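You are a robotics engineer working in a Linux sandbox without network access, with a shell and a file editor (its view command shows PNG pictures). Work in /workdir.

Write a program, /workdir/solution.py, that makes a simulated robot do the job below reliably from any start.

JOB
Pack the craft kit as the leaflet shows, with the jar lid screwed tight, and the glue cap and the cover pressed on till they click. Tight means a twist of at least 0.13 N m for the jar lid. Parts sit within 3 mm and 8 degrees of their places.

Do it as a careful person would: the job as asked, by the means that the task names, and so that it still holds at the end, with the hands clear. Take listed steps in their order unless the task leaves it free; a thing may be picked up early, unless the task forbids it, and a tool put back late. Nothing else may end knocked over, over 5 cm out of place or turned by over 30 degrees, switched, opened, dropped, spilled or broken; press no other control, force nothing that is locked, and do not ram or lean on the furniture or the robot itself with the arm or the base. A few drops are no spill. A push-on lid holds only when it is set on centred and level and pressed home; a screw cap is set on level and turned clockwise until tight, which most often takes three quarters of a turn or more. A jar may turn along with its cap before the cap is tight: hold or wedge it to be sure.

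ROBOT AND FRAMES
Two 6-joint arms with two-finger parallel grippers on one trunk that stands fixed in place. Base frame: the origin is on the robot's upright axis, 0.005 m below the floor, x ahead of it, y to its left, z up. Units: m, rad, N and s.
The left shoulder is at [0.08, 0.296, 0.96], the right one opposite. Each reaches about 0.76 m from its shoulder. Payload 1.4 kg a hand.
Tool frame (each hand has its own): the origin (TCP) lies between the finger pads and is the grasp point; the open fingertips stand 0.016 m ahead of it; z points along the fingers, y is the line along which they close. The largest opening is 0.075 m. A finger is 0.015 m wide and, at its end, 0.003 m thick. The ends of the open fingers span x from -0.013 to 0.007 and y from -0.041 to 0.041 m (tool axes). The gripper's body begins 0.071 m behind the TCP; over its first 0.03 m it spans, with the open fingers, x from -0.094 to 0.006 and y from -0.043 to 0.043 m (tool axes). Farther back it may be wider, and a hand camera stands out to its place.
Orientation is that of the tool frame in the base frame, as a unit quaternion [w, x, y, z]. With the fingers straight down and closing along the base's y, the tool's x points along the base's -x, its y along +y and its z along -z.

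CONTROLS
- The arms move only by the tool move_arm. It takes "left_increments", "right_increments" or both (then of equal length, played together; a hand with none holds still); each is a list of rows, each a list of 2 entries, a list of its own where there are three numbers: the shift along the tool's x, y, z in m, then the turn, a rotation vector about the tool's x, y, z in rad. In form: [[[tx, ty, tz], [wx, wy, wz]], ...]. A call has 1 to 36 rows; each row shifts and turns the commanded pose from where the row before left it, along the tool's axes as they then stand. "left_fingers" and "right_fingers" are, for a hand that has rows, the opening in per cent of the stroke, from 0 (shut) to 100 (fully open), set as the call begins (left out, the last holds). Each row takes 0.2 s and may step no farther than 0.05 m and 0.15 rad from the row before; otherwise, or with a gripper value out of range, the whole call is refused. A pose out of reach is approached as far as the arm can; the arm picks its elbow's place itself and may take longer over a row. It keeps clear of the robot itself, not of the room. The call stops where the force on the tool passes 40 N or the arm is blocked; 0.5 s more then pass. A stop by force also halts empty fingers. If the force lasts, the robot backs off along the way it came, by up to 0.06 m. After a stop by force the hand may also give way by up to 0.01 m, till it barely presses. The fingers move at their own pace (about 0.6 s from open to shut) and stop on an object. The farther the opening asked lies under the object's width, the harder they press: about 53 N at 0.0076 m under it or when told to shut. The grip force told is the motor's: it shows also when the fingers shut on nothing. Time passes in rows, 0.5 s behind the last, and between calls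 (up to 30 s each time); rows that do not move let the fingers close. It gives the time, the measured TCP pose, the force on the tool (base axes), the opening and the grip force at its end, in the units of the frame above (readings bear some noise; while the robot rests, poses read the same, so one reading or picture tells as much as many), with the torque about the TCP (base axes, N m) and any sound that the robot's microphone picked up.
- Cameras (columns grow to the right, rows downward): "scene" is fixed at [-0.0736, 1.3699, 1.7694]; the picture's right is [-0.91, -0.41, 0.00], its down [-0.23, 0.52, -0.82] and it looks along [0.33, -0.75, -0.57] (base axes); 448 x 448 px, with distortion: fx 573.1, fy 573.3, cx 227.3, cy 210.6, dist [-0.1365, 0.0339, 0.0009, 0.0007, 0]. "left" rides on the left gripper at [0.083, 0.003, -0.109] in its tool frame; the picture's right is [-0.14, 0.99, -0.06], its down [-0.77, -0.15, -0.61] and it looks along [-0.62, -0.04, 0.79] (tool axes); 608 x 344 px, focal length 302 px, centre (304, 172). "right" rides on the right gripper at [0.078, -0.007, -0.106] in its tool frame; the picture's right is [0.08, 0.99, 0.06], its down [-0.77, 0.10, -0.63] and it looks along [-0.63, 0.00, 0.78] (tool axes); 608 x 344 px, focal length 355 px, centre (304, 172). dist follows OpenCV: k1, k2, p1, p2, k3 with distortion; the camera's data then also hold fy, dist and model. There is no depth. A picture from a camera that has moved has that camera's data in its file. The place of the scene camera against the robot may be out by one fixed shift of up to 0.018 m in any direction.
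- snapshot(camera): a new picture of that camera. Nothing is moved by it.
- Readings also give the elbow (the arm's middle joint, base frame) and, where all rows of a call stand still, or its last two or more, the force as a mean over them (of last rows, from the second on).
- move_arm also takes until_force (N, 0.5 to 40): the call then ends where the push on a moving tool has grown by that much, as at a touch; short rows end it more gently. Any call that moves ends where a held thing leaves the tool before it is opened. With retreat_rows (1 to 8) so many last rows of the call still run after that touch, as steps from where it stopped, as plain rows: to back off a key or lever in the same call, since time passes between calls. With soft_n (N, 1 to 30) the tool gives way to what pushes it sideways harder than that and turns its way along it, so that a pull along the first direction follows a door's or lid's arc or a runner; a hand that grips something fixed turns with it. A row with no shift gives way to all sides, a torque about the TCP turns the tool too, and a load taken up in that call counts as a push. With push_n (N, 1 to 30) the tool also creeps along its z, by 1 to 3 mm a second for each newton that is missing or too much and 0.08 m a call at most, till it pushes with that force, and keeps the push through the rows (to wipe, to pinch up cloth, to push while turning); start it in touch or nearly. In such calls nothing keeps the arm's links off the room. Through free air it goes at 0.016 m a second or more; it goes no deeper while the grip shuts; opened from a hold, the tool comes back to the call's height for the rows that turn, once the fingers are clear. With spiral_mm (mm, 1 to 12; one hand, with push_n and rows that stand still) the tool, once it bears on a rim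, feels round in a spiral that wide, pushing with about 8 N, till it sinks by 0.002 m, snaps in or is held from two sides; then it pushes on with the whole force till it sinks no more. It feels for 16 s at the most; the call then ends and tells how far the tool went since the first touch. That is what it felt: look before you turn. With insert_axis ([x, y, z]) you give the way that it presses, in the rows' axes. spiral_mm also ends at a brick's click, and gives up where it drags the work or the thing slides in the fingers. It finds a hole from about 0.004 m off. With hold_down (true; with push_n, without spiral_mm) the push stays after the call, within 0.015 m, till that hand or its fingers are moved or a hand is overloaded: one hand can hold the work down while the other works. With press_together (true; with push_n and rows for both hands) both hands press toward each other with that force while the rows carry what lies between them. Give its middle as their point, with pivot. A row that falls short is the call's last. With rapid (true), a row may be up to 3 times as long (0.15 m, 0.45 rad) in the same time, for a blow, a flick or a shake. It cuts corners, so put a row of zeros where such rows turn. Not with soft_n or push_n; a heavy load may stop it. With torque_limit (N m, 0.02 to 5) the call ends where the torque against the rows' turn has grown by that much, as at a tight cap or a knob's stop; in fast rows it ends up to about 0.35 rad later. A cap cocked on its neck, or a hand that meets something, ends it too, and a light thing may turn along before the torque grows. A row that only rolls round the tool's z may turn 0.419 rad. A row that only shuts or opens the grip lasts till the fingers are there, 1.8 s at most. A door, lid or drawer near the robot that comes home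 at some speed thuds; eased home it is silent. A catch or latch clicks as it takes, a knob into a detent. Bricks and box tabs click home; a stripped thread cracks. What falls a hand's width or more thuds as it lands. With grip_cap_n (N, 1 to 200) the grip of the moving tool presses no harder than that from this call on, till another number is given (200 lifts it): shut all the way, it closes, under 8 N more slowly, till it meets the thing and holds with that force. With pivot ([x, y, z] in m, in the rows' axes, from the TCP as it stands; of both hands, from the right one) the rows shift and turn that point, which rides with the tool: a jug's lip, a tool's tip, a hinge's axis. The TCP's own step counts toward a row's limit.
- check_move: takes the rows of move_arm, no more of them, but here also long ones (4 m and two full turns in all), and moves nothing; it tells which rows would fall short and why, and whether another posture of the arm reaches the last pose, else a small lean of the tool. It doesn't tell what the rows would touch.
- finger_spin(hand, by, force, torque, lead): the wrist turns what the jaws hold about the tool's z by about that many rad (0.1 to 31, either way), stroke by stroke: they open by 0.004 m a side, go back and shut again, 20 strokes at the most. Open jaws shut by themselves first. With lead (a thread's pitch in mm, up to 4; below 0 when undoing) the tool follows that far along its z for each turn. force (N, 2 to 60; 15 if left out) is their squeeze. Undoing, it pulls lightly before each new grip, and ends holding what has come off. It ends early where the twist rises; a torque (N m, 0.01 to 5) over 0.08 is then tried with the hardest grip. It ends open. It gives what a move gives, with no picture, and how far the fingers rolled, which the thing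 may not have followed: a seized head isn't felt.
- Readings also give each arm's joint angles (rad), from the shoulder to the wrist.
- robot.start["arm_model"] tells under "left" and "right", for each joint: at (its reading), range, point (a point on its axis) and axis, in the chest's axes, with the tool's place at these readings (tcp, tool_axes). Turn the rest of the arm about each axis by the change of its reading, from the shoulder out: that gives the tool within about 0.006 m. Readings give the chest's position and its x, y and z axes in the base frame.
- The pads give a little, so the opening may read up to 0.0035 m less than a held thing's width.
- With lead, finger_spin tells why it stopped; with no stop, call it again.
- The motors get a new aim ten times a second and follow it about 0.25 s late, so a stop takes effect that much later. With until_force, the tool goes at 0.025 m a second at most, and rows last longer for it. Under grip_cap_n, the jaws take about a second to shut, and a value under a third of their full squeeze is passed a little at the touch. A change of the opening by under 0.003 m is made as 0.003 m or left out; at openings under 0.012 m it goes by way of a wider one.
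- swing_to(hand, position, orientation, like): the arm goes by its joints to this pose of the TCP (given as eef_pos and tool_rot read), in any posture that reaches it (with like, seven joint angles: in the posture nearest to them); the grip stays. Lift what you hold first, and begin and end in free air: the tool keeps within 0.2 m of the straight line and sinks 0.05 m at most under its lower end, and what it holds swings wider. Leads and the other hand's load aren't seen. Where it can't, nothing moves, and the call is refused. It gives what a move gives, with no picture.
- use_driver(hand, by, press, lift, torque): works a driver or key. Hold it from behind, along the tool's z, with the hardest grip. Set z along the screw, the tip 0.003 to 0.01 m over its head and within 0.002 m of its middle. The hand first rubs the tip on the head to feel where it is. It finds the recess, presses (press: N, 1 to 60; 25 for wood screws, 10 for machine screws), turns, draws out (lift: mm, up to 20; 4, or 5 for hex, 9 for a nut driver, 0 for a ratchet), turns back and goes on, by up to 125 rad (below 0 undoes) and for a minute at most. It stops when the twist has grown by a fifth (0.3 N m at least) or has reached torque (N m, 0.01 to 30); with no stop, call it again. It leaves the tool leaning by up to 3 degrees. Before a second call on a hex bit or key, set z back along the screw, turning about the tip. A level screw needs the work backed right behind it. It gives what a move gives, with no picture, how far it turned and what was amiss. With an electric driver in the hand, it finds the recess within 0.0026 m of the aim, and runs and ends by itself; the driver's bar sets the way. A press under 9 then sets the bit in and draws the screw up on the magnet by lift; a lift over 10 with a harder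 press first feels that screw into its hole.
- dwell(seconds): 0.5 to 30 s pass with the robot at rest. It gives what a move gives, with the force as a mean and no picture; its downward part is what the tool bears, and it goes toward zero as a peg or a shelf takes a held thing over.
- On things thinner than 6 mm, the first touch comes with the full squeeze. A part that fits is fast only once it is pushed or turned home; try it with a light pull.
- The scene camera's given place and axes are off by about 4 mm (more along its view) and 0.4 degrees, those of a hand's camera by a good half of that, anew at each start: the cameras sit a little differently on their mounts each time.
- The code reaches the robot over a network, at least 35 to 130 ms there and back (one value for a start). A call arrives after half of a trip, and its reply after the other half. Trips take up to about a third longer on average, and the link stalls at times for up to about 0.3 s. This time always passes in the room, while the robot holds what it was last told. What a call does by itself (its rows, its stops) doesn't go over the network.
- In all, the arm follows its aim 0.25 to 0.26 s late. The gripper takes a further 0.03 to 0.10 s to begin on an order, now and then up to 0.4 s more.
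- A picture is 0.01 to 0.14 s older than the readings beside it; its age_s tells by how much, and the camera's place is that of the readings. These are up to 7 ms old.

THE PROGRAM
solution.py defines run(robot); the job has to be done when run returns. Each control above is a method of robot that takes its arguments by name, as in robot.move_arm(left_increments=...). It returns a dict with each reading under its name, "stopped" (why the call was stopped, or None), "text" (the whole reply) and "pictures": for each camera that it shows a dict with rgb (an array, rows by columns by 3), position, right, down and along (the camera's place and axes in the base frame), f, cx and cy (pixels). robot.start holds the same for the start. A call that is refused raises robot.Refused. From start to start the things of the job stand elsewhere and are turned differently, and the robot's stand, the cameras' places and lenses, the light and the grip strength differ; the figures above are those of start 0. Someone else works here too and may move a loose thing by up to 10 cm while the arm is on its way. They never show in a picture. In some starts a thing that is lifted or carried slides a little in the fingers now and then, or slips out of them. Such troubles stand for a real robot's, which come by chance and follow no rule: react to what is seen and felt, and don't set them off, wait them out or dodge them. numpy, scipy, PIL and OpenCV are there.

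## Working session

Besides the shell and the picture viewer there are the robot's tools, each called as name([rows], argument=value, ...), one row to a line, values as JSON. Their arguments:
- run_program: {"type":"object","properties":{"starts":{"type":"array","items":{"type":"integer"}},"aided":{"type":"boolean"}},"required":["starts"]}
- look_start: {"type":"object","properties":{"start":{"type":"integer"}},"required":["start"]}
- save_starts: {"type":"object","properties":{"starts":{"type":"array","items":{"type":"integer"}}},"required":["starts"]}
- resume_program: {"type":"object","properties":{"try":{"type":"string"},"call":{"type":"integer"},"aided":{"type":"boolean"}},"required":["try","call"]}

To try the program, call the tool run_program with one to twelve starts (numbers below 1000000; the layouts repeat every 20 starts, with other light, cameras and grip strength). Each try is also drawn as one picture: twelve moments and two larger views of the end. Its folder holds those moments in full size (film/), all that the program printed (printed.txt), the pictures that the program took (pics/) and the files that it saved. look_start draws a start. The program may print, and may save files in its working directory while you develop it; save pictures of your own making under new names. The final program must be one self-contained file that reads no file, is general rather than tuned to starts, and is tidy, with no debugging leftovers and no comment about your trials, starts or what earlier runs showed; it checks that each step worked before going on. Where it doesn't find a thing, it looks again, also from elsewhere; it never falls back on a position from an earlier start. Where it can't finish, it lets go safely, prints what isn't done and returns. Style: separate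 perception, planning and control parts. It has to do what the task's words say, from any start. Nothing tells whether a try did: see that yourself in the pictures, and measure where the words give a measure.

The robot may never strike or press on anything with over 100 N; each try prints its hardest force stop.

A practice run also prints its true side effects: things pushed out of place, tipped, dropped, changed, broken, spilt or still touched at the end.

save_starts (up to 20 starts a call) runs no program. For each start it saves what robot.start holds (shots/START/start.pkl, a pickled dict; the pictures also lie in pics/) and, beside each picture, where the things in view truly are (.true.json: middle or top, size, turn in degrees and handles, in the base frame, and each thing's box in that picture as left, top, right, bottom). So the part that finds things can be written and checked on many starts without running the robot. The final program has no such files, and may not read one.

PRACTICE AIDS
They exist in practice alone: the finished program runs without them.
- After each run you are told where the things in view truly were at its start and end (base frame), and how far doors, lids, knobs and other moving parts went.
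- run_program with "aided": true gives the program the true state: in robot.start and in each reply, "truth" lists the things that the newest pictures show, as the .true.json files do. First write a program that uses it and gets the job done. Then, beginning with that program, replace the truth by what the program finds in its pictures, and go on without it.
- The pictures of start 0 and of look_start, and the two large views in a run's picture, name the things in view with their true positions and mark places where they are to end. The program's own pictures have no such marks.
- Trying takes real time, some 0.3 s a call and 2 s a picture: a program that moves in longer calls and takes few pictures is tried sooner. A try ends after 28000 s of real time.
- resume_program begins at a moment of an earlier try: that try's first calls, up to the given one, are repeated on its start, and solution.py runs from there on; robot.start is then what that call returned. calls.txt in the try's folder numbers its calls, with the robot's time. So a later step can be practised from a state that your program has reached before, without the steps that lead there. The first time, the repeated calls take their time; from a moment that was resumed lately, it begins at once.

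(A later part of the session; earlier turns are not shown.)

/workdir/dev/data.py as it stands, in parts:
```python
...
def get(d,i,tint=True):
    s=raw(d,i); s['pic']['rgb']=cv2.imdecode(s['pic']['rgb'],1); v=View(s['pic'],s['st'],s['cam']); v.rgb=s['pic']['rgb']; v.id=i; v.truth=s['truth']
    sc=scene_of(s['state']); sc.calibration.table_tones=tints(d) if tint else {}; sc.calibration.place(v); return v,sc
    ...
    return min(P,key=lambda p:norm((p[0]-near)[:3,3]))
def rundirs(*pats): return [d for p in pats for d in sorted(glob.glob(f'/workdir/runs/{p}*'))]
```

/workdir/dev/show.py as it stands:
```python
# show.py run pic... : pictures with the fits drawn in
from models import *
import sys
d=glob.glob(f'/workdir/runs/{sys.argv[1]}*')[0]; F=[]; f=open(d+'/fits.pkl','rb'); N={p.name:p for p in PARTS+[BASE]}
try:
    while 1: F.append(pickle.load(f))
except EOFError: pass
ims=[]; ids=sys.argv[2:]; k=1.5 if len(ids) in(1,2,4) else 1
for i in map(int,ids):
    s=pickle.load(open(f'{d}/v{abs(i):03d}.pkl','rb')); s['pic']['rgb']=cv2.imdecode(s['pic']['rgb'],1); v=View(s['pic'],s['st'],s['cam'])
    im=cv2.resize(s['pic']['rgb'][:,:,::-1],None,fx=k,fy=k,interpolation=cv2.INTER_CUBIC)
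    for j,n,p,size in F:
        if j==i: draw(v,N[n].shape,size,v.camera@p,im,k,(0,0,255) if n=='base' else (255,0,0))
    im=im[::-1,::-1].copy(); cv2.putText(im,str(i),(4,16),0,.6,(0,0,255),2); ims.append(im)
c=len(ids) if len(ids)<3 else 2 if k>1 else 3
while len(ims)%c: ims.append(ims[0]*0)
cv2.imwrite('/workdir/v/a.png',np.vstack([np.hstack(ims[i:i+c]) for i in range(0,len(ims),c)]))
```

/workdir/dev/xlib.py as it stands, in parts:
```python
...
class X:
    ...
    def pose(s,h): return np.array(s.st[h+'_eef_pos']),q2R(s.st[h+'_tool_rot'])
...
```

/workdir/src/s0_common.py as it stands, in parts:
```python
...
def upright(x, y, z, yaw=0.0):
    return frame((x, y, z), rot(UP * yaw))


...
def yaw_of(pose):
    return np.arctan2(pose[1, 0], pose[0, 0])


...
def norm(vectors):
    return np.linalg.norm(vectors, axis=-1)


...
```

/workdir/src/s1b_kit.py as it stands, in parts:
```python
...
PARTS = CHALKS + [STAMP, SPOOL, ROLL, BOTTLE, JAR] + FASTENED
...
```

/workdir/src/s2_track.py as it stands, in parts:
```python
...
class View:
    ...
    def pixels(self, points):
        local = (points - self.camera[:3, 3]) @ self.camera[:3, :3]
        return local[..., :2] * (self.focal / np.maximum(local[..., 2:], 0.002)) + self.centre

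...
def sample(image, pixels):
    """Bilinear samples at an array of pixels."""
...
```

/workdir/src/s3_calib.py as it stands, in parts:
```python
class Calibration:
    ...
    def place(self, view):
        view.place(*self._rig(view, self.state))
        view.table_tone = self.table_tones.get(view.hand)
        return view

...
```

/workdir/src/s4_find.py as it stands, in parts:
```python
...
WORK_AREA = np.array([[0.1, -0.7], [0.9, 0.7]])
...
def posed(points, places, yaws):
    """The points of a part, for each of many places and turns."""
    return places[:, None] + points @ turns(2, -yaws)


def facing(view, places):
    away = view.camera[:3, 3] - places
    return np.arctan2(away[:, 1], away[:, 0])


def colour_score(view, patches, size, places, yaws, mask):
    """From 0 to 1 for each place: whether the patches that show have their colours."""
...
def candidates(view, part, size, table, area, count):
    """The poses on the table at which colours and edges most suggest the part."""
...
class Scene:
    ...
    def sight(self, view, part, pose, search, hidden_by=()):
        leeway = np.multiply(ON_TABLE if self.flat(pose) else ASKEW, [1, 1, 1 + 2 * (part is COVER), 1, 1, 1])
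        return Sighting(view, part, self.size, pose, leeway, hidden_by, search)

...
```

View /workdir/v/a.png

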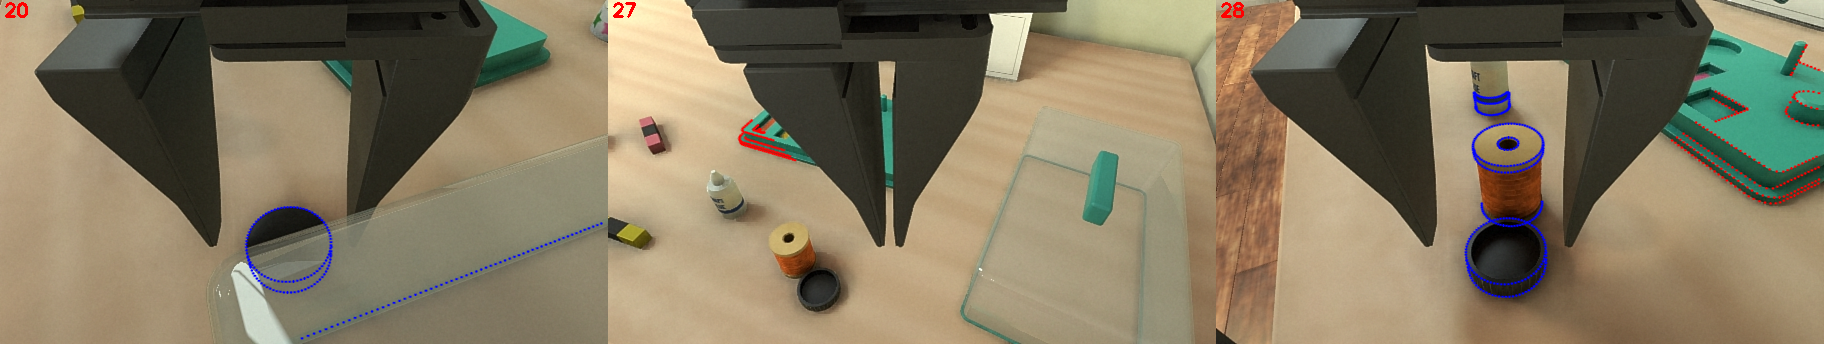

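run_program(starts=[207,211,212,213,214,215,216,217,218,219,220,222], aided=true)

```text
start 207: the program ran to its end; ended at 936 s after 599 calls; force stops 0; side effects: none; picture: runs/046_start207/film.png
truly, at the start (base frame, m): kit base middle [0.481, 0.108, 0.753], turned 118.0 degrees; chalk pastel middle [0.421, 0.299, 0.741], turned 169.0 degrees; chalk pastel middle [0.624, 0.021, 0.741], turned -36.0 degrees; chalk pastel middle [0.233, 0.213, 0.741], turned -49.0 degrees; chalk pastel middle [0.33, 0.29, 0.741], turned 49.0 degrees; glue bottle middle [0.404, -0.096, 0.763], turned -102.0 degrees; glitter jar middle [0.303, 0.053, 0.754], turned -116.0 degrees; yarn spool middle [0.291, 0.179, 0.754], turned -110.0 degrees; sticker roll middle [0.544, 0.351, 0.743], turned -66.0 degrees; stamp block middle [0.558, 0.255, 0.747], turned -150.0 degrees; bottle cap middle [0.534, -0.111, 0.743], turned -7.0 degrees; jar lid middle [0.654, -0.097, 0.739], turned -171.0 degrees; kit cover middle [0.767, -0.322, 0.783], turned 121.0 degrees; saturn ball middle [0.155, 0.466, 0.763], turned -51.0 degrees
truly, at the end (base frame, m): kit base middle [0.42, 0.053, 0.753], turned 92.0 degrees; chalk pastel middle [0.449, -0.035, 0.751], turned 92.0 degrees; chalk pastel middle [0.448, -0.003, 0.751], turned -88.0 degrees; chalk pastel middle [0.446, 0.029, 0.751], turned -88.0 degrees; chalk pastel middle [0.444, 0.06, 0.751], turned 92.0 degrees; glue bottle middle [0.384, -0.031, 0.772], turned -111.0 degrees; glitter jar middle [0.382, 0.031, 0.764], turned -161.0 degrees; yarn spool middle [0.379, 0.09, 0.771], turned -115.0 degrees; sticker roll middle [0.418, 0.134, 0.76], turned -124.0 degrees; stamp block middle [0.457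, 0.097, 0.756], turned -178.0 degrees; bottle cap middle [0.384, -0.031, 0.797], turned -7.0 degrees; jar lid middle [0.382, 0.031, 0.783], turned -93.0 degrees; kit cover middle [0.42, 0.053, 0.788], turned -88.0 degrees; saturn ball middle [0.155, 0.466, 0.763], turned -51.0 degrees; jupiter ball middle [0.242, 0.531, 0.768], turned -21.0 degrees
the jar lid has moved
the cover didn't come along
the cover has moved

start 211: the program ran to its end; ended at 850 s after 567 calls; force stops 0; side effects: none; picture: runs/046_start211/film.png
truly, at the start (base frame, m): kit base middle [0.492, -0.108, 0.758], turned -96.0 degrees; chalk pastel middle [0.581, 0.106, 0.745], turned -8.0 degrees; chalk pastel middle [0.68, -0.034, 0.745], turned 81.0 degrees; chalk pastel middle [0.409, 0.105, 0.745], turned -175.0 degrees; chalk pastel middle [0.343, -0.44, 0.745], turned 157.0 degrees; glue bottle middle [0.488, 0.13, 0.767], turned 30.0 degrees; glitter jar middle [0.527, -0.304, 0.759], turned 40.0 degrees; yarn spool middle [0.501, 0.228, 0.758], turned 24.0 degrees; sticker roll middle [0.328, -0.007, 0.747], turned 90.0 degrees; stamp block middle [0.336, 0.084, 0.751], turned 148.0 degrees; bottle cap middle [0.618, 0.213, 0.747], turned -84.0 degrees; jar lid middle [0.347, -0.193, 0.743], turned 52.0 degrees; kit cover middle [0.532, -0.473, 0.788], turned 169.0 degrees; venus ball middle [0.408, 0.556, 0.763], turned -89.0 degrees; neptune ball middle [0.423, 0.615, 0.765], turned -95.0 degrees; mercury ball middle [0.466, 0.581, 0.761], turned -100.0 degrees
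truly, at the end (base frame, m): kit base middle [0.455, -0.232, 0.758], turned -96.0 degrees; chalk pastel middle [0.439, -0.139, 0.755], turned -96.0 degrees; chalk pastel middle [0.436, -0.171, 0.755], turned 84.0 degrees; chalk pastel middle [0.432, -0.203, 0.755], turned 84.0 degrees; chalk pastel middle [0.429, -0.236, 0.755], turned -96.0 degrees; glue bottle middle [0.504, -0.152, 0.777], turned -20.0 degrees; glitter jar middle [0.537, -0.344, 0.759], turned 66.0 degrees; yarn spool middle [0.492, -0.276, 0.775], turned -27.0 degrees; sticker roll middle [0.446, -0.315, 0.764], turned -31.0 degrees; stamp block middle [0.411, -0.272, 0.761], turned 84.0 degrees; bottle cap middle [0.618, 0.213, 0.747], turned -84.0 degrees; jar lid middle [0.347, -0.193, 0.743], turned 52.0 degrees; kit cover middle [0.532, -0.473, 0.788], turned 169.0 degrees; saturn ball middle [0.484, 0.511, 0.767], turned -90.0 degrees
the glitter jar doesn't show
the glitter jar doesn't show
the glitter jar doesn't show

start 212: the program ran to its end; ended at 754 s after 511 calls; force stops 0; side effects: none; picture: runs/046_start212/film.png
truly, at the start (base frame, m): kit base middle [0.462, -0.082, 0.768], turned -94.0 degrees; chalk pastel middle [0.323, -0.348, 0.756], turned -103.0 degrees; chalk pastel middle [0.313, -0.595, 0.756], turned 42.0 degrees; chalk pastel middle [0.597, -0.133, 0.756], turned 115.0 degrees; chalk pastel middle [0.474, -0.286, 0.756], turned 84.0 degrees; glue bottle middle [0.611, -0.296, 0.777], turned 109.0 degrees; glitter jar middle [0.337, -0.213, 0.769], turned 169.0 degrees; sticker roll middle [0.613, 0.052, 0.758], turned -138.0 degrees; stamp block middle [0.302, 0.038, 0.761], turned 143.0 degrees; bottle cap middle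 [0.342, -0.046, 0.758], turned -63.0 degrees; jar lid middle [0.408, 0.195, 0.754], turned 52.0 degrees; kit cover middle [0.496, -0.453, 0.796], turned -110.0 degrees
truly, at the end (base frame, m): kit base middle [0.383, -0.079, 0.768], turned -106.0 degrees; chalk pastel middle [0.384, 0.01, 0.765], turned -106.0 degrees; chalk pastel middle [0.375, -0.02, 0.765], turned 74.0 degrees; chalk pastel middle [0.366, -0.049, 0.765], turned 74.0 degrees; chalk pastel middle [0.359, -0.079, 0.765], turned 74.0 degrees; glue bottle middle [0.441, -0.014, 0.786], turned 177.0 degrees; glitter jar middle [0.425, -0.07, 0.778], turned 71.0 degrees; yarn spool middle [0.409, -0.126, 0.784], turned -168.0 degrees; sticker roll middle [0.361, -0.154, 0.774], turned 180.0 degrees; stamp block middle [0.336, -0.109, 0.77], turned 164.0 degrees; bottle cap middle [0.441, -0.014, 0.81], turned -124.0 degrees; jar lid middle [0.425, -0.07, 0.796], turned -5.0 degrees; kit cover middle [0.383, -0.079, 0.801], turned -106.0 degrees; saturn ball middle [0.538, 0.405, 0.778], turned -120.0 degrees

start 213: the program ran to its end; ended at 920 s after 595 calls; force stops 0; side effects: none; picture: runs/046_start213/film.png
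truly, at the start (base frame, m): kit base middle [0.538, -0.159, 0.767], turned -89.0 degrees; chalk pastel middle [0.374, 0.12, 0.755], turned -151.0 degrees; chalk pastel middle [0.339, 0.187, 0.755], turned 169.0 degrees; chalk pastel middle [0.601, 0.073, 0.755], turned -99.0 degrees; chalk pastel middle [0.271, 0.03, 0.755], turned -94.0 degrees; glue bottle middle [0.499, 0.077, 0.776], turned 171.0 degrees; glitter jar middle [0.669, -0.013, 0.768], turned -9.0 degrees; yarn spool middle [0.219, -0.343, 0.767], turned -147.0 degrees; sticker roll middle [0.366, -0.042, 0.757], turned 152.0 degrees; stamp block middle [0.31, -0.182, 0.761], turned 3.0 degrees; bottle cap middle [0.392, -0.172, 0.757], turned -6.0 degrees; jar lid middle [0.22, -0.449, 0.753], turned 52.0 degrees; kit cover middle [0.461, -0.484, 0.795], turned -27.0 degrees; venus ball middle [0.308, 0.426, 0.773], turned -122.0 degrees; saturn ball middle [0.379, 0.384, 0.777], turned -82.0 degrees; neptune ball middle [0.343, 0.524, 0.776], turned -95.0 degrees
truly, at the end (base frame, m): kit base middle [0.398, -0.13, 0.767], turned -82.0 degrees; chalk pastel middle [0.362, -0.05, 0.764], turned -82.0 degrees; chalk pastel middle [0.366, -0.08, 0.764], turned -82.0 degrees; chalk pastel middle [0.37, -0.11, 0.764], turned -82.0 degrees; chalk pastel middle [0.376, -0.139, 0.764], turned -82.0 degrees; glue bottle middle [0.423, -0.047, 0.785], turned 166.0 degrees; glitter jar middle [0.431, -0.105, 0.777], turned -50.0 degrees; yarn spool middle [0.441, -0.162, 0.783], turned -49.0 degrees; sticker roll middle [0.409, -0.207, 0.773], turned 59.0 degrees; stamp block middle [0.368, -0.176, 0.77], turned 8.0 degrees; bottle cap middle [0.423, -0.047, 0.809], turned 4.0 degrees; jar lid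 middle [0.431, -0.105, 0.795], turned -44.0 degrees; kit cover middle [0.398, -0.13, 0.8], turned 98.0 degrees; jupiter ball middle [0.462, 0.394, 0.783], turned -110.0 degrees; neptune ball middle [0.343, 0.524, 0.776], turned -95.0 degrees; mercury ball middle [0.432, 0.495, 0.771], turned -73.0 degrees

start 214: the program ran to its end; ended at 878 s after 564 calls; force stops 0; side effects: none; picture: runs/046_start214/film.png
truly, at the start (base frame, m): kit base middle [0.523, 0.056, 0.764], turned -79.0 degrees; chalk pastel middle [0.697, 0.106, 0.751], turned 3.0 degrees; chalk pastel middle [0.486, -0.156, 0.751], turned -30.0 degrees; chalk pastel middle [0.671, 0.267, 0.751], turned 14.0 degrees; chalk pastel middle [0.443, 0.333, 0.751], turned -59.0 degrees; glue bottle middle [0.365, 0.337, 0.773], turned -33.0 degrees; glitter jar middle [0.482, 0.202, 0.765], turned -79.0 degrees; yarn spool middle [0.385, 0.199, 0.764], turned -137.0 degrees; sticker roll middle [0.546, 0.275, 0.753], turned -34.0 degrees; stamp block middle [0.503, -0.348, 0.757], turned -153.0 degrees; bottle cap middle [0.373, 0.103, 0.753], turned -172.0 degrees; jar lid middle [0.713, 0.019, 0.749], turned -48.0 degrees; kit cover middle [0.684, -0.294, 0.793], turned -69.0 degrees
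truly, at the end (base frame, m): kit base middle [0.422, 0.077, 0.764], turned -80.0 degrees; chalk pastel middle [0.382, 0.161, 0.761], turned -80.0 degrees; chalk pastel middle [0.388, 0.129, 0.761], turned -80.0 degrees; chalk pastel middle [0.393, 0.097, 0.761], turned 100.0 degrees; chalk pastel middle [0.399, 0.065, 0.761], turned -80.0 degrees; glue bottle middle [0.447, 0.165, 0.783], turned -30.0 degrees; glitter jar middle [0.458, 0.105, 0.774], turned -78.0 degrees; yarn spool middle [0.468, 0.045, 0.781], turned -153.0 degrees; sticker roll middle [0.435, -0.004, 0.77], turned -120.0 degrees; stamp block middle [0.392, 0.026, 0.767], turned -80.0 degrees; bottle cap middle [0.447, 0.165, 0.808], turned -163.0 degrees; jar lid middle [0.458, 0.105, 0.793], turned -138.0 degrees; kit cover middle [0.422, 0.077, 0.798], turned -80.0 degrees
the sticker roll has moved

start 215: the program ran to its end; ended at 326 s after 210 calls; force stops 0; side effects: none; picture: runs/046_start215/film.png
truly, at the start (base frame, m): kit base middle [0.473, -0.04, 0.763], turned -86.0 degrees; chalk pastel middle [0.429, 0.267, 0.751], turned 172.0 degrees; chalk pastel middle [0.662, 0.132, 0.751], turned -119.0 degrees; chalk pastel middle [0.586, 0.252, 0.751], turned -133.0 degrees; chalk pastel middle [0.658, 0.336, 0.751], turned -97.0 degrees; glue bottle middle [0.294, -0.264, 0.773], turned 129.0 degrees; glitter jar middle [0.604, 0.084, 0.764], turned 111.0 degrees; yarn spool middle [0.605, -0.008, 0.764], turned -65.0 degrees; sticker roll middle [0.361, 0.267, 0.753], turned 143.0 degrees; stamp block middle [0.295, -0.306, 0.757], turned -86.0 degrees; bottle cap middle [0.524, 0.323, 0.753], turned 45.0 degrees; jar lid middle [0.293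, -0.078, 0.749], turned -137.0 degrees; kit cover middle [0.465, -0.301, 0.793], turned 177.0 degrees; venus ball middle [0.409, 0.604, 0.769], turned -54.0 degrees; saturn ball middle [0.463, 0.637, 0.773], turned -40.0 degrees; neptune ball middle [0.395, 0.689, 0.771], turned -64.0 degrees
truly, at the end (base frame, m): kit base middle [0.473, -0.04, 0.763], turned -86.0 degrees; chalk pastel middle [0.429, 0.267, 0.751], turned 172.0 degrees; chalk pastel middle [0.662, 0.132, 0.751], turned -119.0 degrees; chalk pastel middle [0.586, 0.252, 0.751], turned -133.0 degrees; chalk pastel middle [0.658, 0.336, 0.751], turned -97.0 degrees; glue bottle middle [0.294, -0.264, 0.773], turned 129.0 degrees; glitter jar middle [0.604, 0.084, 0.764], turned 111.0 degrees; yarn spool middle [0.605, -0.008, 0.764], turned -65.0 degrees; sticker roll middle [0.361, 0.267, 0.753], turned 143.0 degrees; stamp block middle [0.295, -0.306, 0.757], turned -86.0 degrees; bottle cap middle [0.524, 0.323, 0.753], turned 45.0 degrees; jar lid middle [0.293, -0.078, 0.749], turned -137.0 degrees; kit cover middle [0.465, -0.301, 0.793], turned 177.0 degrees
the orange chalk doesn't show
the orange chalk doesn't show
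the orange chalk doesn't show

start 216: the program ran to its end; ended at 977 s after 627 calls; force stops 0; side effects: none; picture: runs/046_start216/film.png
truly, at the start (base frame, m): kit base middle [0.433, 0.037, 0.769], turned 22.0 degrees; chalk pastel middle [0.276, 0.16, 0.756], turned 115.0 degrees; chalk pastel middle [0.506, 0.187, 0.756], turned 111.0 degrees; chalk pastel middle [0.31, 0.304, 0.756], turned 148.0 degrees; chalk pastel middle [0.386, 0.297, 0.756], turned -127.0 degrees; glue bottle middle [0.312, -0.402, 0.779], turned 168.0 degrees; glitter jar middle [0.648, -0.001, 0.77], turned -127.0 degrees; yarn spool middle [0.323, -0.188, 0.77], turned -83.0 degrees; sticker roll middle [0.578, 0.22, 0.759], turned -164.0 degrees; stamp block middle [0.661, 0.068, 0.762], turned -120.0 degrees; bottle cap middle [0.614, 0.158, 0.759], turned -15.0 degrees; jar lid middle [0.349, -0.244, 0.754], turned -118.0 degrees; kit cover middle [0.501, -0.268, 0.799], turned 156.0 degrees
truly, at the end (base frame, m): kit base middle [0.398, 0.004, 0.769], turned 22.0 degrees; chalk pastel middle [0.323, -0.053, 0.766], turned 22.0 degrees; chalk pastel middle [0.353, -0.042, 0.766], turned 21.0 degrees; chalk pastel middle [0.384, -0.03, 0.766], turned 21.0 degrees; chalk pastel middle [0.414, -0.017, 0.766], turned -158.0 degrees; glue bottle middle [0.305, 0.01, 0.788], turned -174.0 degrees; glitter jar middle [0.363, 0.033, 0.78], turned -164.0 degrees; yarn spool middle [0.419, 0.055, 0.786], turned -35.0 degrees; sticker roll middle [0.475, 0.032, 0.776], turned 163.0 degrees; stamp block middle [0.454, -0.017, 0.772], turned -68.0 degrees; bottle cap middle [0.305, 0.01, 0.813], turned -94.0 degrees; jar lid middle [0.356,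 -0.191, 0.754], turned -71.0 degrees; kit cover middle [0.501, -0.268, 0.799], turned 156.0 degrees
lost sight of the spool or its seat
lost sight of the jar lid or its seat
lost sight of the jar lid or its seat
lost sight of the jar lid or its seat
lost sight of the jar lid or its seat
lost sight of the jar lid or its seat
lost sight of the jar lid or its seat
lost sight of the jar lid or its seat
lost sight of the jar lid or its seat
the base doesn't show

start 217: the program ran to its end; ended at 673 s after 434 calls; force stops 0; side effects: none; picture: runs/046_start217/film.png
truly, at the start (base frame, m): kit base middle [0.405, -0.136, 0.763], turned -83.0 degrees; chalk pastel middle [0.211, -0.072, 0.75], turned 46.0 degrees; chalk pastel middle [0.429, 0.109, 0.75], turned 60.0 degrees; chalk pastel middle [0.486, 0.098, 0.75], turned 154.0 degrees; chalk pastel middle [0.537, -0.041, 0.75], turned -38.0 degrees; glue bottle middle [0.231, 0.193, 0.772], turned 124.0 degrees; glitter jar middle [0.318, 0.166, 0.764], turned 92.0 degrees; yarn spool middle [0.207, -0.23, 0.763], turned -139.0 degrees; sticker roll middle [0.379, 0.026, 0.753], turned 156.0 degrees; stamp block middle [0.538, -0.135, 0.756], turned -2.0 degrees; bottle cap middle [0.252, 0.08, 0.753], turned -135.0 degrees; jar lid middle [0.293, -0.189, 0.749], turned 83.0 degrees; kit cover middle [0.39, -0.448, 0.792], turned -41.0 degrees
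truly, at the end (base frame, m): kit base middle [0.425, -0.133, 0.763], turned -82.0 degrees; chalk pastel middle [0.389, -0.049, 0.76], turned 98.0 degrees; chalk pastel middle [0.393, -0.08, 0.76], turned 98.0 degrees; chalk pastel middle [0.397, -0.112, 0.76], turned 98.0 degrees; chalk pastel middle [0.401, -0.143, 0.76], turned -82.0 degrees; glue bottle middle [0.452, -0.047, 0.782], turned -123.0 degrees; glitter jar middle [0.459, -0.107, 0.774], turned -4.0 degrees; yarn spool middle [0.468, -0.166, 0.78], turned -54.0 degrees; sticker roll middle [0.434, -0.213, 0.769], turned 43.0 degrees; stamp block middle [0.393, -0.181, 0.766], turned 8.0 degrees; bottle cap middle [0.452, -0.047, 0.806], turned -176.0 degrees; jar lid middle [0.459, -0.107, 0.792], turned -13.0 degrees; kit cover middle [0.425, -0.133, 0.797], turned 98.0 degrees; saturn ball middle [0.375, 0.469, 0.773], turned -101.0 degrees; jupiter ball middle [0.481, 0.478, 0.778], turned -91.0 degrees; earth ball middle [0.462, 0.539, 0.77], turned -92.0 degrees

start 218: the program ran to its end; ended at 985 s after 600 calls; force stops 0; side effects: none; picture: runs/046_start218/film.png
truly, at the start (base frame, m): kit base middle [0.495, 0.14, 0.764], turned -37.0 degrees; chalk pastel middle [0.691, 0.133, 0.752], turned 119.0 degrees; chalk pastel middle [0.515, -0.231, 0.752], turned -118.0 degrees; chalk pastel middle [0.71, 0.017, 0.752], turned 36.0 degrees; chalk pastel middle [0.546, -0.111, 0.752], turned -164.0 degrees; glue bottle middle [0.352, 0.333, 0.774], turned -147.0 degrees; glitter jar middle [0.401, 0.057, 0.765], turned -148.0 degrees; yarn spool middle [0.456, -0.136, 0.765], turned -21.0 degrees; sticker roll middle [0.276, 0.159, 0.754], turned -147.0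 degrees; stamp block middle [0.387, -0.032, 0.758], turned -8.0 degrees; bottle cap middle [0.274, 0.329, 0.754], turned -119.0 degrees; jar lid middle [0.18, 0.225, 0.75], turned -131.0 degrees; kit cover middle [0.747, -0.151, 0.794], turned -171.0 degrees
truly, at the end (base frame, m): kit base middle [0.388, 0.025, 0.764], turned -50.0 degrees; chalk pastel middle [0.311, 0.077, 0.761], turned 130.0 degrees; chalk pastel middle [0.332, 0.053, 0.761], turned -50.0 degrees; chalk pastel middle [0.353, 0.028, 0.761], turned 130.0 degrees; chalk pastel middle [0.374, 0.004, 0.761], turned -50.0 degrees; glue bottle middle [0.365, 0.114, 0.783], turned -135.0 degrees; glitter jar middle [0.404, 0.067, 0.775], turned 153.0 degrees; yarn spool middle [0.444, 0.021, 0.782], turned -1.0 degrees; sticker roll middle [0.441, -0.037, 0.771], turned 90.0 degrees; stamp block middle [0.387, -0.034, 0.767], turned -50.0 degrees; bottle cap middle [0.365, 0.114, 0.808], turned -110.0 degrees; jar lid middle [0.404, 0.067, 0.794], turned 82.0 degrees; kit cover middle [0.388, 0.025, 0.799], turned -50.0 degrees; saturn ball middle [0.099, 0.548, 0.774], turned -52.0 degrees; venus ball middle [0.039, 0.511, 0.77], turned -44.0 degrees
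the hand doesn't get to its place
the jar lid didn't come along
the jar lid didn't come along

start 219: the program ran to its end; ended at 718 s after 473 calls; force stops 0; side effects: none; picture: runs/046_start219/film.png
truly, at the start (base frame, m): kit base middle [0.441, 0.102, 0.765], turned -70.0 degrees; chalk pastel middle [0.368, 0.263, 0.752], turned 29.0 degrees; chalk pastel middle [0.416, 0.511, 0.752], turned -107.0 degrees; chalk pastel middle [0.303, -0.129, 0.752], turned -38.0 degrees; chalk pastel middle [0.469, 0.26, 0.752], turned 100.0 degrees; glue bottle middle [0.314, 0.391, 0.774], turned -76.0 degrees; glitter jar middle [0.307, 0.25, 0.766], turned 115.0 degrees; yarn spool middle [0.582, 0.01, 0.765], turned 80.0 degrees; sticker roll middle [0.3, 0.12, 0.754], turned 131.0 degrees; stamp block middle [0.328, -0.333, 0.758], turned -83.0 degrees; bottle cap middle [0.242, 0.428, 0.754], turned -82.0 degrees; jar lid middle [0.441, 0.362, 0.75], turned 143.0 degrees; kit cover middle [0.52, -0.209, 0.794], turned 79.0 degrees; venus ball middle [0.345, 0.707, 0.77], turned -88.0 degrees; jupiter ball middle [0.511, 0.69, 0.779], turned -73.0 degrees; saturn ball middle [0.459, 0.753, 0.774], turned -51.0 degrees
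truly, at the end (base frame, m): kit base middle [0.387, 0.039, 0.765], turned -71.0 degrees; chalk pastel middle [0.335, 0.114, 0.762], turned 109.0 degrees; chalk pastel middle [0.346, 0.084, 0.762], turned -71.0 degrees; chalk pastel middle [0.356, 0.054, 0.762], turned -71.0 degrees; chalk pastel middle [0.367, 0.024, 0.762], turned 109.0 degrees; glue bottle middle [0.397, 0.129, 0.783], turned -127.0 degrees; glitter jar middle [0.417, 0.072, 0.775], turned 123.0 degrees; yarn spool middle [0.437, 0.016, 0.781], turned 71.0 degrees; sticker roll middle [0.412, -0.038, 0.771], turned -39.0 degrees; stamp block middle [0.366, -0.015, 0.767], turned -71.0 degrees; bottle cap middle [0.397, 0.129, 0.808], turned -78.0 degrees; jar lid middle [0.417, 0.072, 0.794], turned 179.0 degrees; kit cover middle [0.387, 0.039, 0.799], turned 109.0 degrees

start 220: the program ran to its end; ended at 790 s after 509 calls; force stops 0; side effects: none; picture: runs/046_start220/film.png
truly, at the start (base frame, m): kit base middle [0.588, 0.074, 0.764], turned -92.0 degrees; chalk pastel middle [0.464, 0.04, 0.752], turned -100.0 degrees; chalk pastel middle [0.415, -0.121, 0.752], turned 105.0 degrees; chalk pastel middle [0.414, 0.426, 0.752], turned 3.0 degrees; chalk pastel middle [0.472, 0.243, 0.752], turned -157.0 degrees; glue bottle middle [0.67, 0.228, 0.773], turned 165.0 degrees; glitter jar middle [0.417, 0.175, 0.765], turned -108.0 degrees; yarn spool middle [0.345, 0.202, 0.765], turned -150.0 degrees; sticker roll middle [0.47, -0.014, 0.754], turned 114.0 degrees; stamp block middle [0.578, 0.331, 0.758], turned -127.0 degrees; bottle cap middle [0.363, -0.214, 0.754], turned -15.0 degrees; kit cover middle [0.546, -0.215, 0.793], turned -65.0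 degrees; venus ball middle [0.359, 0.626, 0.77], turned -89.0 degrees; saturn ball middle [0.442, 0.638, 0.774], turned -89.0 degrees; jupiter ball middle [0.536, 0.598, 0.78], turned -100.0 degrees; neptune ball middle [0.387, 0.677, 0.773], turned -113.0 degrees
truly, at the end (base frame, m): kit base middle [0.402, 0.055, 0.764], turned -88.0 degrees; chalk pastel middle [0.374, 0.141, 0.762], turned -88.0 degrees; chalk pastel middle [0.375, 0.111, 0.762], turned -88.0 degrees; chalk pastel middle [0.376, 0.079, 0.762], turned -88.0 degrees; chalk pastel middle [0.377, 0.047, 0.762], turned -88.0 degrees; glue bottle middle [0.42, 0.249, 0.757], turned 68.0 degrees; glitter jar middle [0.501, 0.301, 0.765], turned -108.0 degrees; yarn spool middle [0.443, 0.018, 0.781], turned -169.0 degrees; sticker roll middle [0.404, -0.024, 0.771], turned 72.0 degrees; stamp block middle [0.365, 0.011, 0.767], turned 92.0 degrees; bottle cap middle [0.363, -0.214, 0.754], turned -15.0 degrees; jar lid middle [0.78, -0.135, 0.75], turned 38.0 degrees; kit cover middle [0.546, -0.215, 0.793], turned -65.0 degrees
stopped in row 12 (left hand): the held thing left the tool; the commanded pose is now the measured one
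the glue bottle doesn't show
the glue bottle doesn't show
the glue bottle doesn't show

start 222: the program ran to its end; ended at 963 s after 612 calls; force stops 0; side effects: none; picture: runs/046_start222/film.png
truly, at the start (base frame, m): kit base middle [0.583, -0.236, 0.753], turned -96.0 degrees; chalk pastel middle [0.593, 0.182, 0.741], turned 132.0 degrees; chalk pastel middle [0.376, -0.089, 0.741], turned 176.0 degrees; chalk pastel middle [0.589, 0.271, 0.741], turned -14.0 degrees; chalk pastel middle [0.503, -0.015, 0.741], turned -39.0 degrees; glue bottle middle [0.431, -0.175, 0.762], turned -92.0 degrees; glitter jar middle [0.491, 0.155, 0.754], turned 180.0 degrees; yarn spool middle [0.392, -0.269, 0.754], turned 132.0 degrees; sticker roll middle [0.714, -0.361, 0.743], turned -72.0 degrees; stamp block middle [0.472, 0.047, 0.746], turned 129.0 degrees; bottle cap middle [0.68, -0.081, 0.743], turned 85.0 degrees; jar lid middle [0.415, -0.388, 0.739], turned 176.0 degrees; kit cover middle [0.477, -0.506, 0.782], turned -12.0 degrees; venus ball middle [0.533, 0.451, 0.759], turned -104.0 degrees; neptune ball middle [0.509, 0.583, 0.762], turned -127.0 degrees; saturn ball middle [0.594, 0.457, 0.763], turned -97.0 degrees
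truly, at the end (base frame, m): kit base middle [0.444, -0.279, 0.753], turned -95.0 degrees; chalk pastel middle [0.427, -0.191, 0.75], turned 85.0 degrees; chalk pastel middle [0.424, -0.222, 0.75], turned 85.0 degrees; chalk pastel middle [0.422, -0.253, 0.75], turned -94.0 degrees; chalk pastel middle [0.419, -0.285, 0.75], turned -95.0 degrees; glue bottle middle [0.489, -0.202, 0.772], turned -99.0 degrees; glitter jar middle [0.484, -0.262, 0.764], turned 70.0 degrees; yarn spool middle [0.48, -0.321, 0.77], turned 121.0 degrees; sticker roll middle [0.437, -0.359, 0.759], turned -150.0 degrees; stamp block middle [0.403, -0.319, 0.756], turned 85.0 degrees; bottle cap middle [0.489, -0.202, 0.796], turned 88.0 degrees; jar lid middle [0.484, -0.262, 0.782], turned 4.0 degrees; kit cover middle [0.444, -0.279, 0.787], turned 85.0 degrees; venus ball middle [0.533, 0.451, 0.759], turned -104.0 degrees
the cover isn't where it was
```

```bash
cd /workdir/dev; cat > where.py <<'E'
# where.py RUN part from to state_view [x y]: crops and scores of a part at its true place
from data import *
import sys
d='/workdir/runs/'+sys.argv[1]; part=next(p for p in PARTS if sys.argv[2] in p.name)
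tiles=[]; _,sc=get(d,int(sys.argv[5])); C=sc.calibration
np.set_printoptions(suppress=True,precision=2,linewidth=200)
print('size',sc.size,'base',C.state[C.BASE])
xy=np.array(sys.argv[6:8],float)
for i in range(int(sys.argv[3]),int(sys.argv[4])+1):
    v,_=get(d,i); C.place(v)
    p=v.pixels(np.r_[xy,C.table+0.02])
    if 0<p[0]<608 and 0<p[1]<344:
        s=sc.sight(v,part,upright(*xy,C.table,np.radians(float((sys.argv+[0])[8]))),16)
        yaw=facing(v,s.pose[None,:3,3]) if not part.period else np.array([yaw_of(s.pose)])
        print(i,v.hand,'d%.2f q%.2f c%.2f sc%.2f sh%.2f'%(norm((v.camera-s.pose)[:3,3]),s.quality,s.colours,s.score,s.share),(s.pose[:2,3]*1000).round(),*[f"{colour_score(v,[pt],sc.size,s.pose[None,:3,3],yaw,v.free)[0]:.2f}{sample(v.tones,v.pixels(posed(pt[1]*sc.size,s.pose[None,:3,3],yaw)))[0].mean(0)}" for pt in part.patches],'cand',[round(norm((c-s.pose)[:2,3])*1000) for c in candidates(v,part,sc.size,C.table,WORK_AREA,3)])
        im=cv2.getRectSubPix(v.rgb,(120,120),tuple(map(float,p))); im=cv2.resize(im,None,fx=2,fy=2); cv2.putText(im,str(i),(3,20),0,0.7,(255,0,0),2); tiles.append(im)
cv2.imwrite('/workdir/v/a.png',np.hstack(tiles[:8])[...,::-1])
E
grep -E "FIND|MOVE.*jar" ../runs/046_start211/log.txt | cut -c1-400; python where.py 046_start211 jar 5 36 38 0.53 -0.304; grep -E "FIND" ../runs/046_start215/log.txt | cut -c1-400 | head -3
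```

```text
 FIND {'orange chalk': [585.0, 96.0], 'yellow chalk': [681.0, -46.0], 'grey chalk': [410.0, 101.0], 'pink chalk': [335.0, -447.0], 'stamp': [337.0, 82.0], 'spool': [507.0, 220.0], 'sticker roll': [327.0, -12.0], 'glue bottle': [493.0, 121.0], 'glitter jar': None, 'glue cap': [623.0, 204.0], 'jar lid': [341.0, -197.0], 'cover': [524.0, -487.0]}
 FIND {'glitter jar': None}
 FIND {'glitter jar': None}
 FIND {'glitter jar': None}
 FIND {'glitter jar': None}
 FIND {'glitter jar': None}
 FIND {'glitter jar': None}
 FIND {'glitter jar': None}
size 0.0009969151225326688 base [ 0.49 -0.12  0.74 -1.7 ]
6 left d0.80 q0.75 c0.18 sc0.45 sh0.36 [ 518. -315.] 0.60[ 0.03 -0.25 -0.54] 0.50[ 0.04 -0.25 -0.79] 0.60[-0.03 -0.02 -0.27] cand [414, 565, 771]
12 left d0.56 q0.55 c0.17 sc0.32 sh1.00 [ 520. -316.] 0.30[ 0.02 -0.24 -0.54] 0.78[ 0.01 -0.19 -0.73] 0.70[-0.03  0.01 -0.19] cand [551, 4, 434]
13 right d0.49 q0.62 c0.22 sc0.39 sh0.29 [ 523. -315.] 0.60[ 0.01 -0.11 -0.98] 0.60[ 0.04 -0.21 -0.74] 0.60[ 0.    0.04 -0.77] cand [127, 131, 124]
14 right d0.54 q0.52 c0.23 sc0.33 sh0.65 [ 522. -313.] 0.40[ 0.   -0.28 -0.3 ] 0.63[ 0.03 -0.25 -0.64] 0.94[-0.03 -0.   -0.  ] cand [130, 429, 3]
15 right d0.49 q0.59 c0.35 sc0.43 sh0.47 [ 520. -318.] 0.79[ 0.01 -0.24 -0.4 ] 0.75[ 0.03 -0.25 -0.53] 0.60[-0.04  0.05 -0.38] cand [8, 61, 67]
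16 right d0.44 q0.46 c0.41 sc0.35 sh1.00 [ 522. -317.] 0.51[ 0.01 -0.29 -0.29] 0.83[ 0.02 -0.23 -0.5 ] 0.96[-0.04  0.02  0.02] cand [3, 5, 7]
17 right d0.41 q0.48 c0.31 sc0.34 sh1.00 [ 519. -315.] 0.45[ 0.   -0.28 -0.34] 0.75[ 0.   -0.24 -0.46] 0.90[-0.04  0.03 -0.13] cand [1, 7, 13]
18 right d0.53 q0.00 c0.22 sc0.00 sh0.00 [ 530. -304.] 0.60[-0.08  0.07 -0.92] 0.60[-0.09  0.07 -0.92] 0.60[-0.08  0.07 -0.92] cand [267, 268, 260]
19 right d0.41 q0.47 c0.30 sc0.33 sh1.00 [ 522. -316.] 0.39[ 0.03 -0.31 -0.34] 0.80[ 0.04 -0.25 -0.52] 0.95[-0.02  0.02 -0.  ] cand [3, 4, 63]
20 right d0.45 q0.44 c0.05 sc0.17 sh1.00 [ 520. -314.] 0.13[ 0.02 -0.25 -0.64] 0.67[ 0.02 -0.2  -0.81] 0.54[-0.03  0.02 -0.28] cand [501, 435, 579]
22 left d0.75 q0.63 c0.06 sc0.28 sh0.45 [ 518. -315.] 0.18[ 0.03 -0.27 -0.56] 0.58[ 0.04 -0.25 -0.77] 0.60[-0.02 -0.03 -0.31] cand [417, 917, 890]
28 left d0.51 q0.53 c0.10 sc0.27 sh1.00 [ 520. -317.] 0.24[ 0.02 -0.23 -0.58] 0.73[ 0.02 -0.19 -0.79] 0.58[-0.03 -0.   -0.23] cand [562, 507, 567]
29 right d0.46 q0.59 c0.22 sc0.38 sh0.32 [ 524. -316.] 0.60[-0.01 -0.04 -0.98] 0.60[ 0.04 -0.22 -0.57] 0.60[-0.01  0.01 -0.94] cand [131, 135, 126]
30 right d0.53 q0.00 c0.22 sc0.00 sh0.00 [ 530. -304.] 0.60[-0.1  0.1 -1.2] 0.60[-0.09  0.1  -1.24] 0.60[-0.09  0.1  -1.18] cand [146, 416, 146]
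31 right d0.47 q0.48 c0.44 sc0.38 sh1.00 [ 520. -317.] 0.54[ 0.01 -0.28 -0.3 ] 0.82[ 0.02 -0.24 -0.51] 0.98[-0.03  0.04  0.04] cand [2, 6, 234]
32 right d0.41 q0.46 c0.24 sc0.30 sh1.00 [ 520. -317.] 0.34[ 0.01 -0.31 -0.36] 0.77[ 0.01 -0.24 -0.52] 0.93[-0.05  0.03 -0.06] cand [3, 4, 7]
33 right d0.41 q0.46 c0.40 sc0.35 sh1.00 [ 519. -315.] 0.56[ 0.   -0.26 -0.33] 0.76[ 0.01 -0.24 -0.48] 0.93[-0.04  0.03 -0.12] cand [1, 7, 8]
34 right d0.54 q0.00 c0.22 sc0.00 sh0.00 [ 530. -304.] 0.60[-0.03 -0.   -1.37] 0.60[-0.03  0.01 -1.39] 0.60[-0.01 -0.   -1.43] cand [254, 274, 266]
35 right d0.42 q0.46 c0.29 sc0.32 sh1.00 [ 522. -317.] 0.42[ 0.01 -0.29 -0.36] 0.72[ 0.02 -0.25 -0.53] 0.97[-0.03  0.03 -0.02] cand [3, 4, 7]
36 right d0.48 q0.42 c0.05 sc0.17 sh1.00 [ 521. -314.] 0.14[ 0.01 -0.23 -0.66] 0.68[ 0.01 -0.17 -0.84] 0.56[-0.03  0.02 -0.27] cand [569, 504, 429]
 FIND {'orange chalk': None, 'yellow chalk': [653.0, 151.0], 'grey chalk': [574.0, 267.0], 'pink chalk': [643.0, 357.0], 'stamp': [297.0, -296.0], 'spool': [597.0, 8.0], 'sticker roll': [347.0, 276.0], 'glue bottle': [294.0, -255.0], 'glitter jar': [592.0, 100.0], 'glue cap': [506.0, 338.0], 'jar lid': [286.0, -70.0], 'cover': [464.0, -286.0]}
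 FIND {'orange chalk': None}
 FIND {'orange chalk': None}
```

View /workdir/v/a.png

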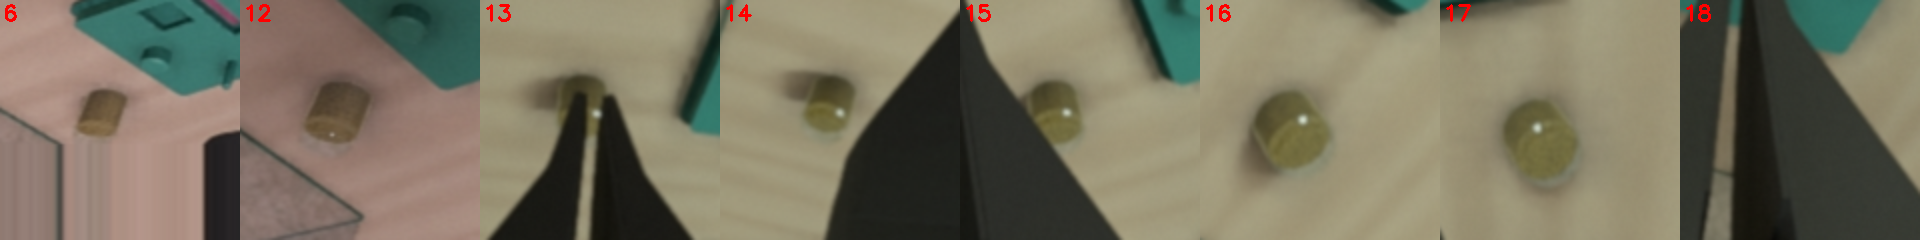

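```bash
cd /workdir/dev; python where.py 046_start215 orange 5 20 22 0.417 0.278 174 | cut -c1-230; cp ../v/a.png ../v/b.png; n=$(grep -n "lost sight" ../runs/046_start216/log.txt | sed -n 2p | cut -d: -f1); sed -n "$((n-16)),$((n))p" ../runs/046_start216/log.txt | cut -c1-110; n=$(grep -n "lost sight" ../runs/046_start216/log.txt | sed -n 1p | cut -d: -f1); sed -n "$((n-6)),$((n))p" ../runs/046_start216/log.txt | cut -c1-110
```

```text
size 0.0009633773340294767 base [ 0.47 -0.03  0.75 -1.48]
5 left d0.41 q0.88 c0.01 sc0.21 sh1.00 [416. 278.] 0.99[-0.03  0.13 -0.94] 0.11[ 0.57 -1.04 -0.31] 0.08[ 0.57 -1.09 -0.29] 0.96[ 0.14 -0.22 -0.17] cand [4, 3]
6 left d0.46 q0.90 c0.01 sc0.24 sh1.00 [413. 277.] 0.99[-0.03  0.12 -0.97] 0.14[ 0.56 -1.01 -0.32] 0.09[ 0.57 -1.07 -0.31] 0.96[ 0.15 -0.25 -0.2 ] cand [2, 6, 6]
7 left d0.42 q0.90 c0.01 sc0.20 sh0.84 [414. 280.] 0.99[-0.04  0.13 -0.92] 0.11[ 0.57 -1.04 -0.3 ] 0.07[ 0.57 -1.06 -0.27] 0.96[ 0.14 -0.26 -0.16] cand [5, 338, 351]
8 left d0.38 q0.87 c0.00 sc0.17 sh1.00 [416. 280.] 0.99[-0.05  0.12 -0.95] 0.08[ 0.57 -1.09 -0.38] 0.06[ 0.58 -1.14 -0.33] 0.95[ 0.14 -0.27 -0.21] cand []
9 left d0.38 q0.83 c0.00 sc0.17 sh1.00 [415. 277.] 0.99[-0.05  0.13 -0.88] 0.09[ 0.57 -1.08 -0.35] 0.06[ 0.57 -1.14 -0.32] 0.96[ 0.14 -0.26 -0.16] cand [5, 4]
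10 left d0.48 q0.88 c0.01 sc0.24 sh0.90 [412. 279.] 0.98[-0.05  0.13 -0.82] 0.11[ 0.57 -1.04 -0.28] 0.13[ 0.57 -1.02 -0.27] 0.97[ 0.13 -0.2  -0.11] cand [4, 4, 372]
11 left d0.36 q0.90 c0.03 sc0.32 sh0.51 [416. 277.] 0.99[-0.04  0.13 -0.95] 0.60[ 0.42 -0.74 -0.33] 0.06[ 0.57 -1.13 -0.34] 0.95[ 0.14 -0.25 -0.31] cand [5, 6]
14 right d0.72 q0.87 c0.24 sc0.57 sh1.00 [411. 277.] 0.48[-0.    0.08 -0.5 ] 0.71[ 0.48 -0.57  0.16] 0.70[ 0.46 -0.53  0.17] 0.99[ 0.14 -0.18  0.1 ] cand []
20 right d0.51 q0.88 c0.27 sc0.59 sh1.00 [413. 279.] 0.87[-0.03  0.12 -0.66] 0.52[ 0.54 -0.78 -0.07] 0.61[ 0.53 -0.74 -0.05] 0.98[ 0.13 -0.15  0.01] cand [4, 4]
    fit 157 jar lid q0.71 c0.72 sh1.00 n121 [-0.7  0.6 -0.   0.  -0.  -0. ]
  #430 move r n8 t642.2 [ 343.9 -187.7  764. ] F [ 0.4 -0.3  1.3] Mz 0.04 o 0.0524 {'until_force': 22} 
  #431 move r n3 t644.1 [ 344.  -187.7  763.3] F [-0.1 -0.1  0.9] Mz 0.0 o 0.0357 {'grip_cap_n': 25} 
  #432 pic 158
    fit 158 jar lid q0.63 c0.18 sh0.60 n73 [-0.1  0.7 -0.2  0.   0.  -0. ]
    fit 158 jar lid q0.63 c0.18 sh0.60 n73 [-0.  0. -0.  0.  0. -0.]
    fit 158 jar lid q0.63 c0.18 sh0.60 n73 [-0.  0. -0.  0.  0. -0.]
  #433 move r n8 t646.5 [ 344.2 -188.5  788.7] F [-0.4  0.4 -0.8] Mz 0.01 o 0.0357  
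  #434 pic 159
    fit 159 jar lid q0.74 c0.13 sh0.62 n74 [-0.1  0.2 -0.3  0.   0.  -0. ]
    fit 159 jar lid q0.74 c0.13 sh0.60 n73 [-0.1  0.6 -0.7  0.6  0.1 -0. ]
    dep 0.14
  #435 move r n14 t650.2 [363.6  26.2 841.9] F [-3.7 -2.2  0.5] Mz 0.04 o 0.0357  
  #436 pic 160
    fit 160 base q0.31 c1.00 sh0.68 n880 [ 0.7  0.5 -0.3 -0.2  0.2 -0.1]
    fit 160 base q0.31 c1.00 sh0.68 n880 [ 0.7  0.5 -0.3 -0.2  0.2 -0.1]
SETBACK lost sight of the jar lid or its seat
    fit 90 spool q0.30 c0.01 sh0.72 n121 [ 3.1  2.3  4.5  1.2 -1.5  0. ]
    fit 90 spool q0.55 c0.01 sh0.70 n118 [ 5.4  4.4  8.3  5.3 -6.8  0. ]
    fit 90 spool q0.32 c0.01 sh0.77 n125 [ 0.2 -0.2  3.1 -0.3  0.3 -0. ]
    fit 90 spool q0.32 c0.01 sh0.73 n127 [ 2.6  1.9 -1.7 -0.3  0.4 -0. ]
    fit 90 spool q0.72 c0.01 sh0.68 n114 [ 0.  0. -0. -0.  0. -0.]
    fit 90 spool q0.72 c0.01 sh0.68 n114 [-0.  -0.  -0.1  0.  -0.   0. ]
SETBACK lost sight of the spool or its seat
```

View /workdir/v/b.png

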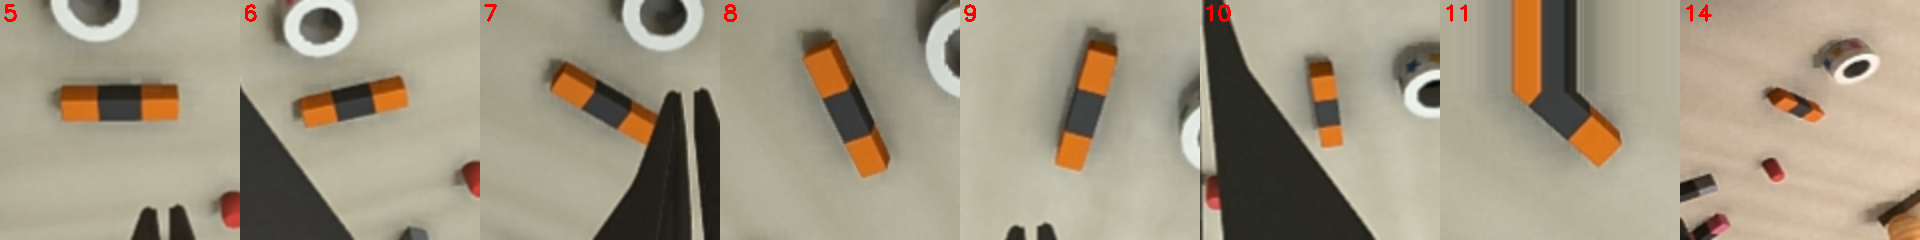

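```bash
cd /workdir/dev; python show.py 046_start216 90 160; grep -E "fit (88|89|90|91|92|150|153|154|155) base" ../runs/046_start216/log.txt | cut -c1-60 | uniq | head -12; python - <<'E'
import cv2,numpy as np
from data import *
a=cv2.imread('/workdir/v/a.png'); v,_=get('/workdir/runs/046_start216',160)
cv2.imwrite('/workdir/v/a.png',np.hstack([a[:344,:1216],v.rgb[...,::-1]]))
E
```

```text
    fit 90 base q0.64 c1.00 sh0.37 n454 [ 0.4  0.3 -0.4  0. 
    fit 91 base q0.68 c1.00 sh0.57 n630 [ 1.6 -2.  -0.2  0.1
    fit 92 base q0.69 c1.00 sh0.56 n628 [ 0.7 -0.5 -0.   0.1
    fit 154 base q0.62 c1.00 sh0.63 n691 [ 0.2  0.2  0.3  0.
    fit 155 base q0.63 c1.00 sh0.51 n552 [ 0.6 -0.4  0.9  0.
```

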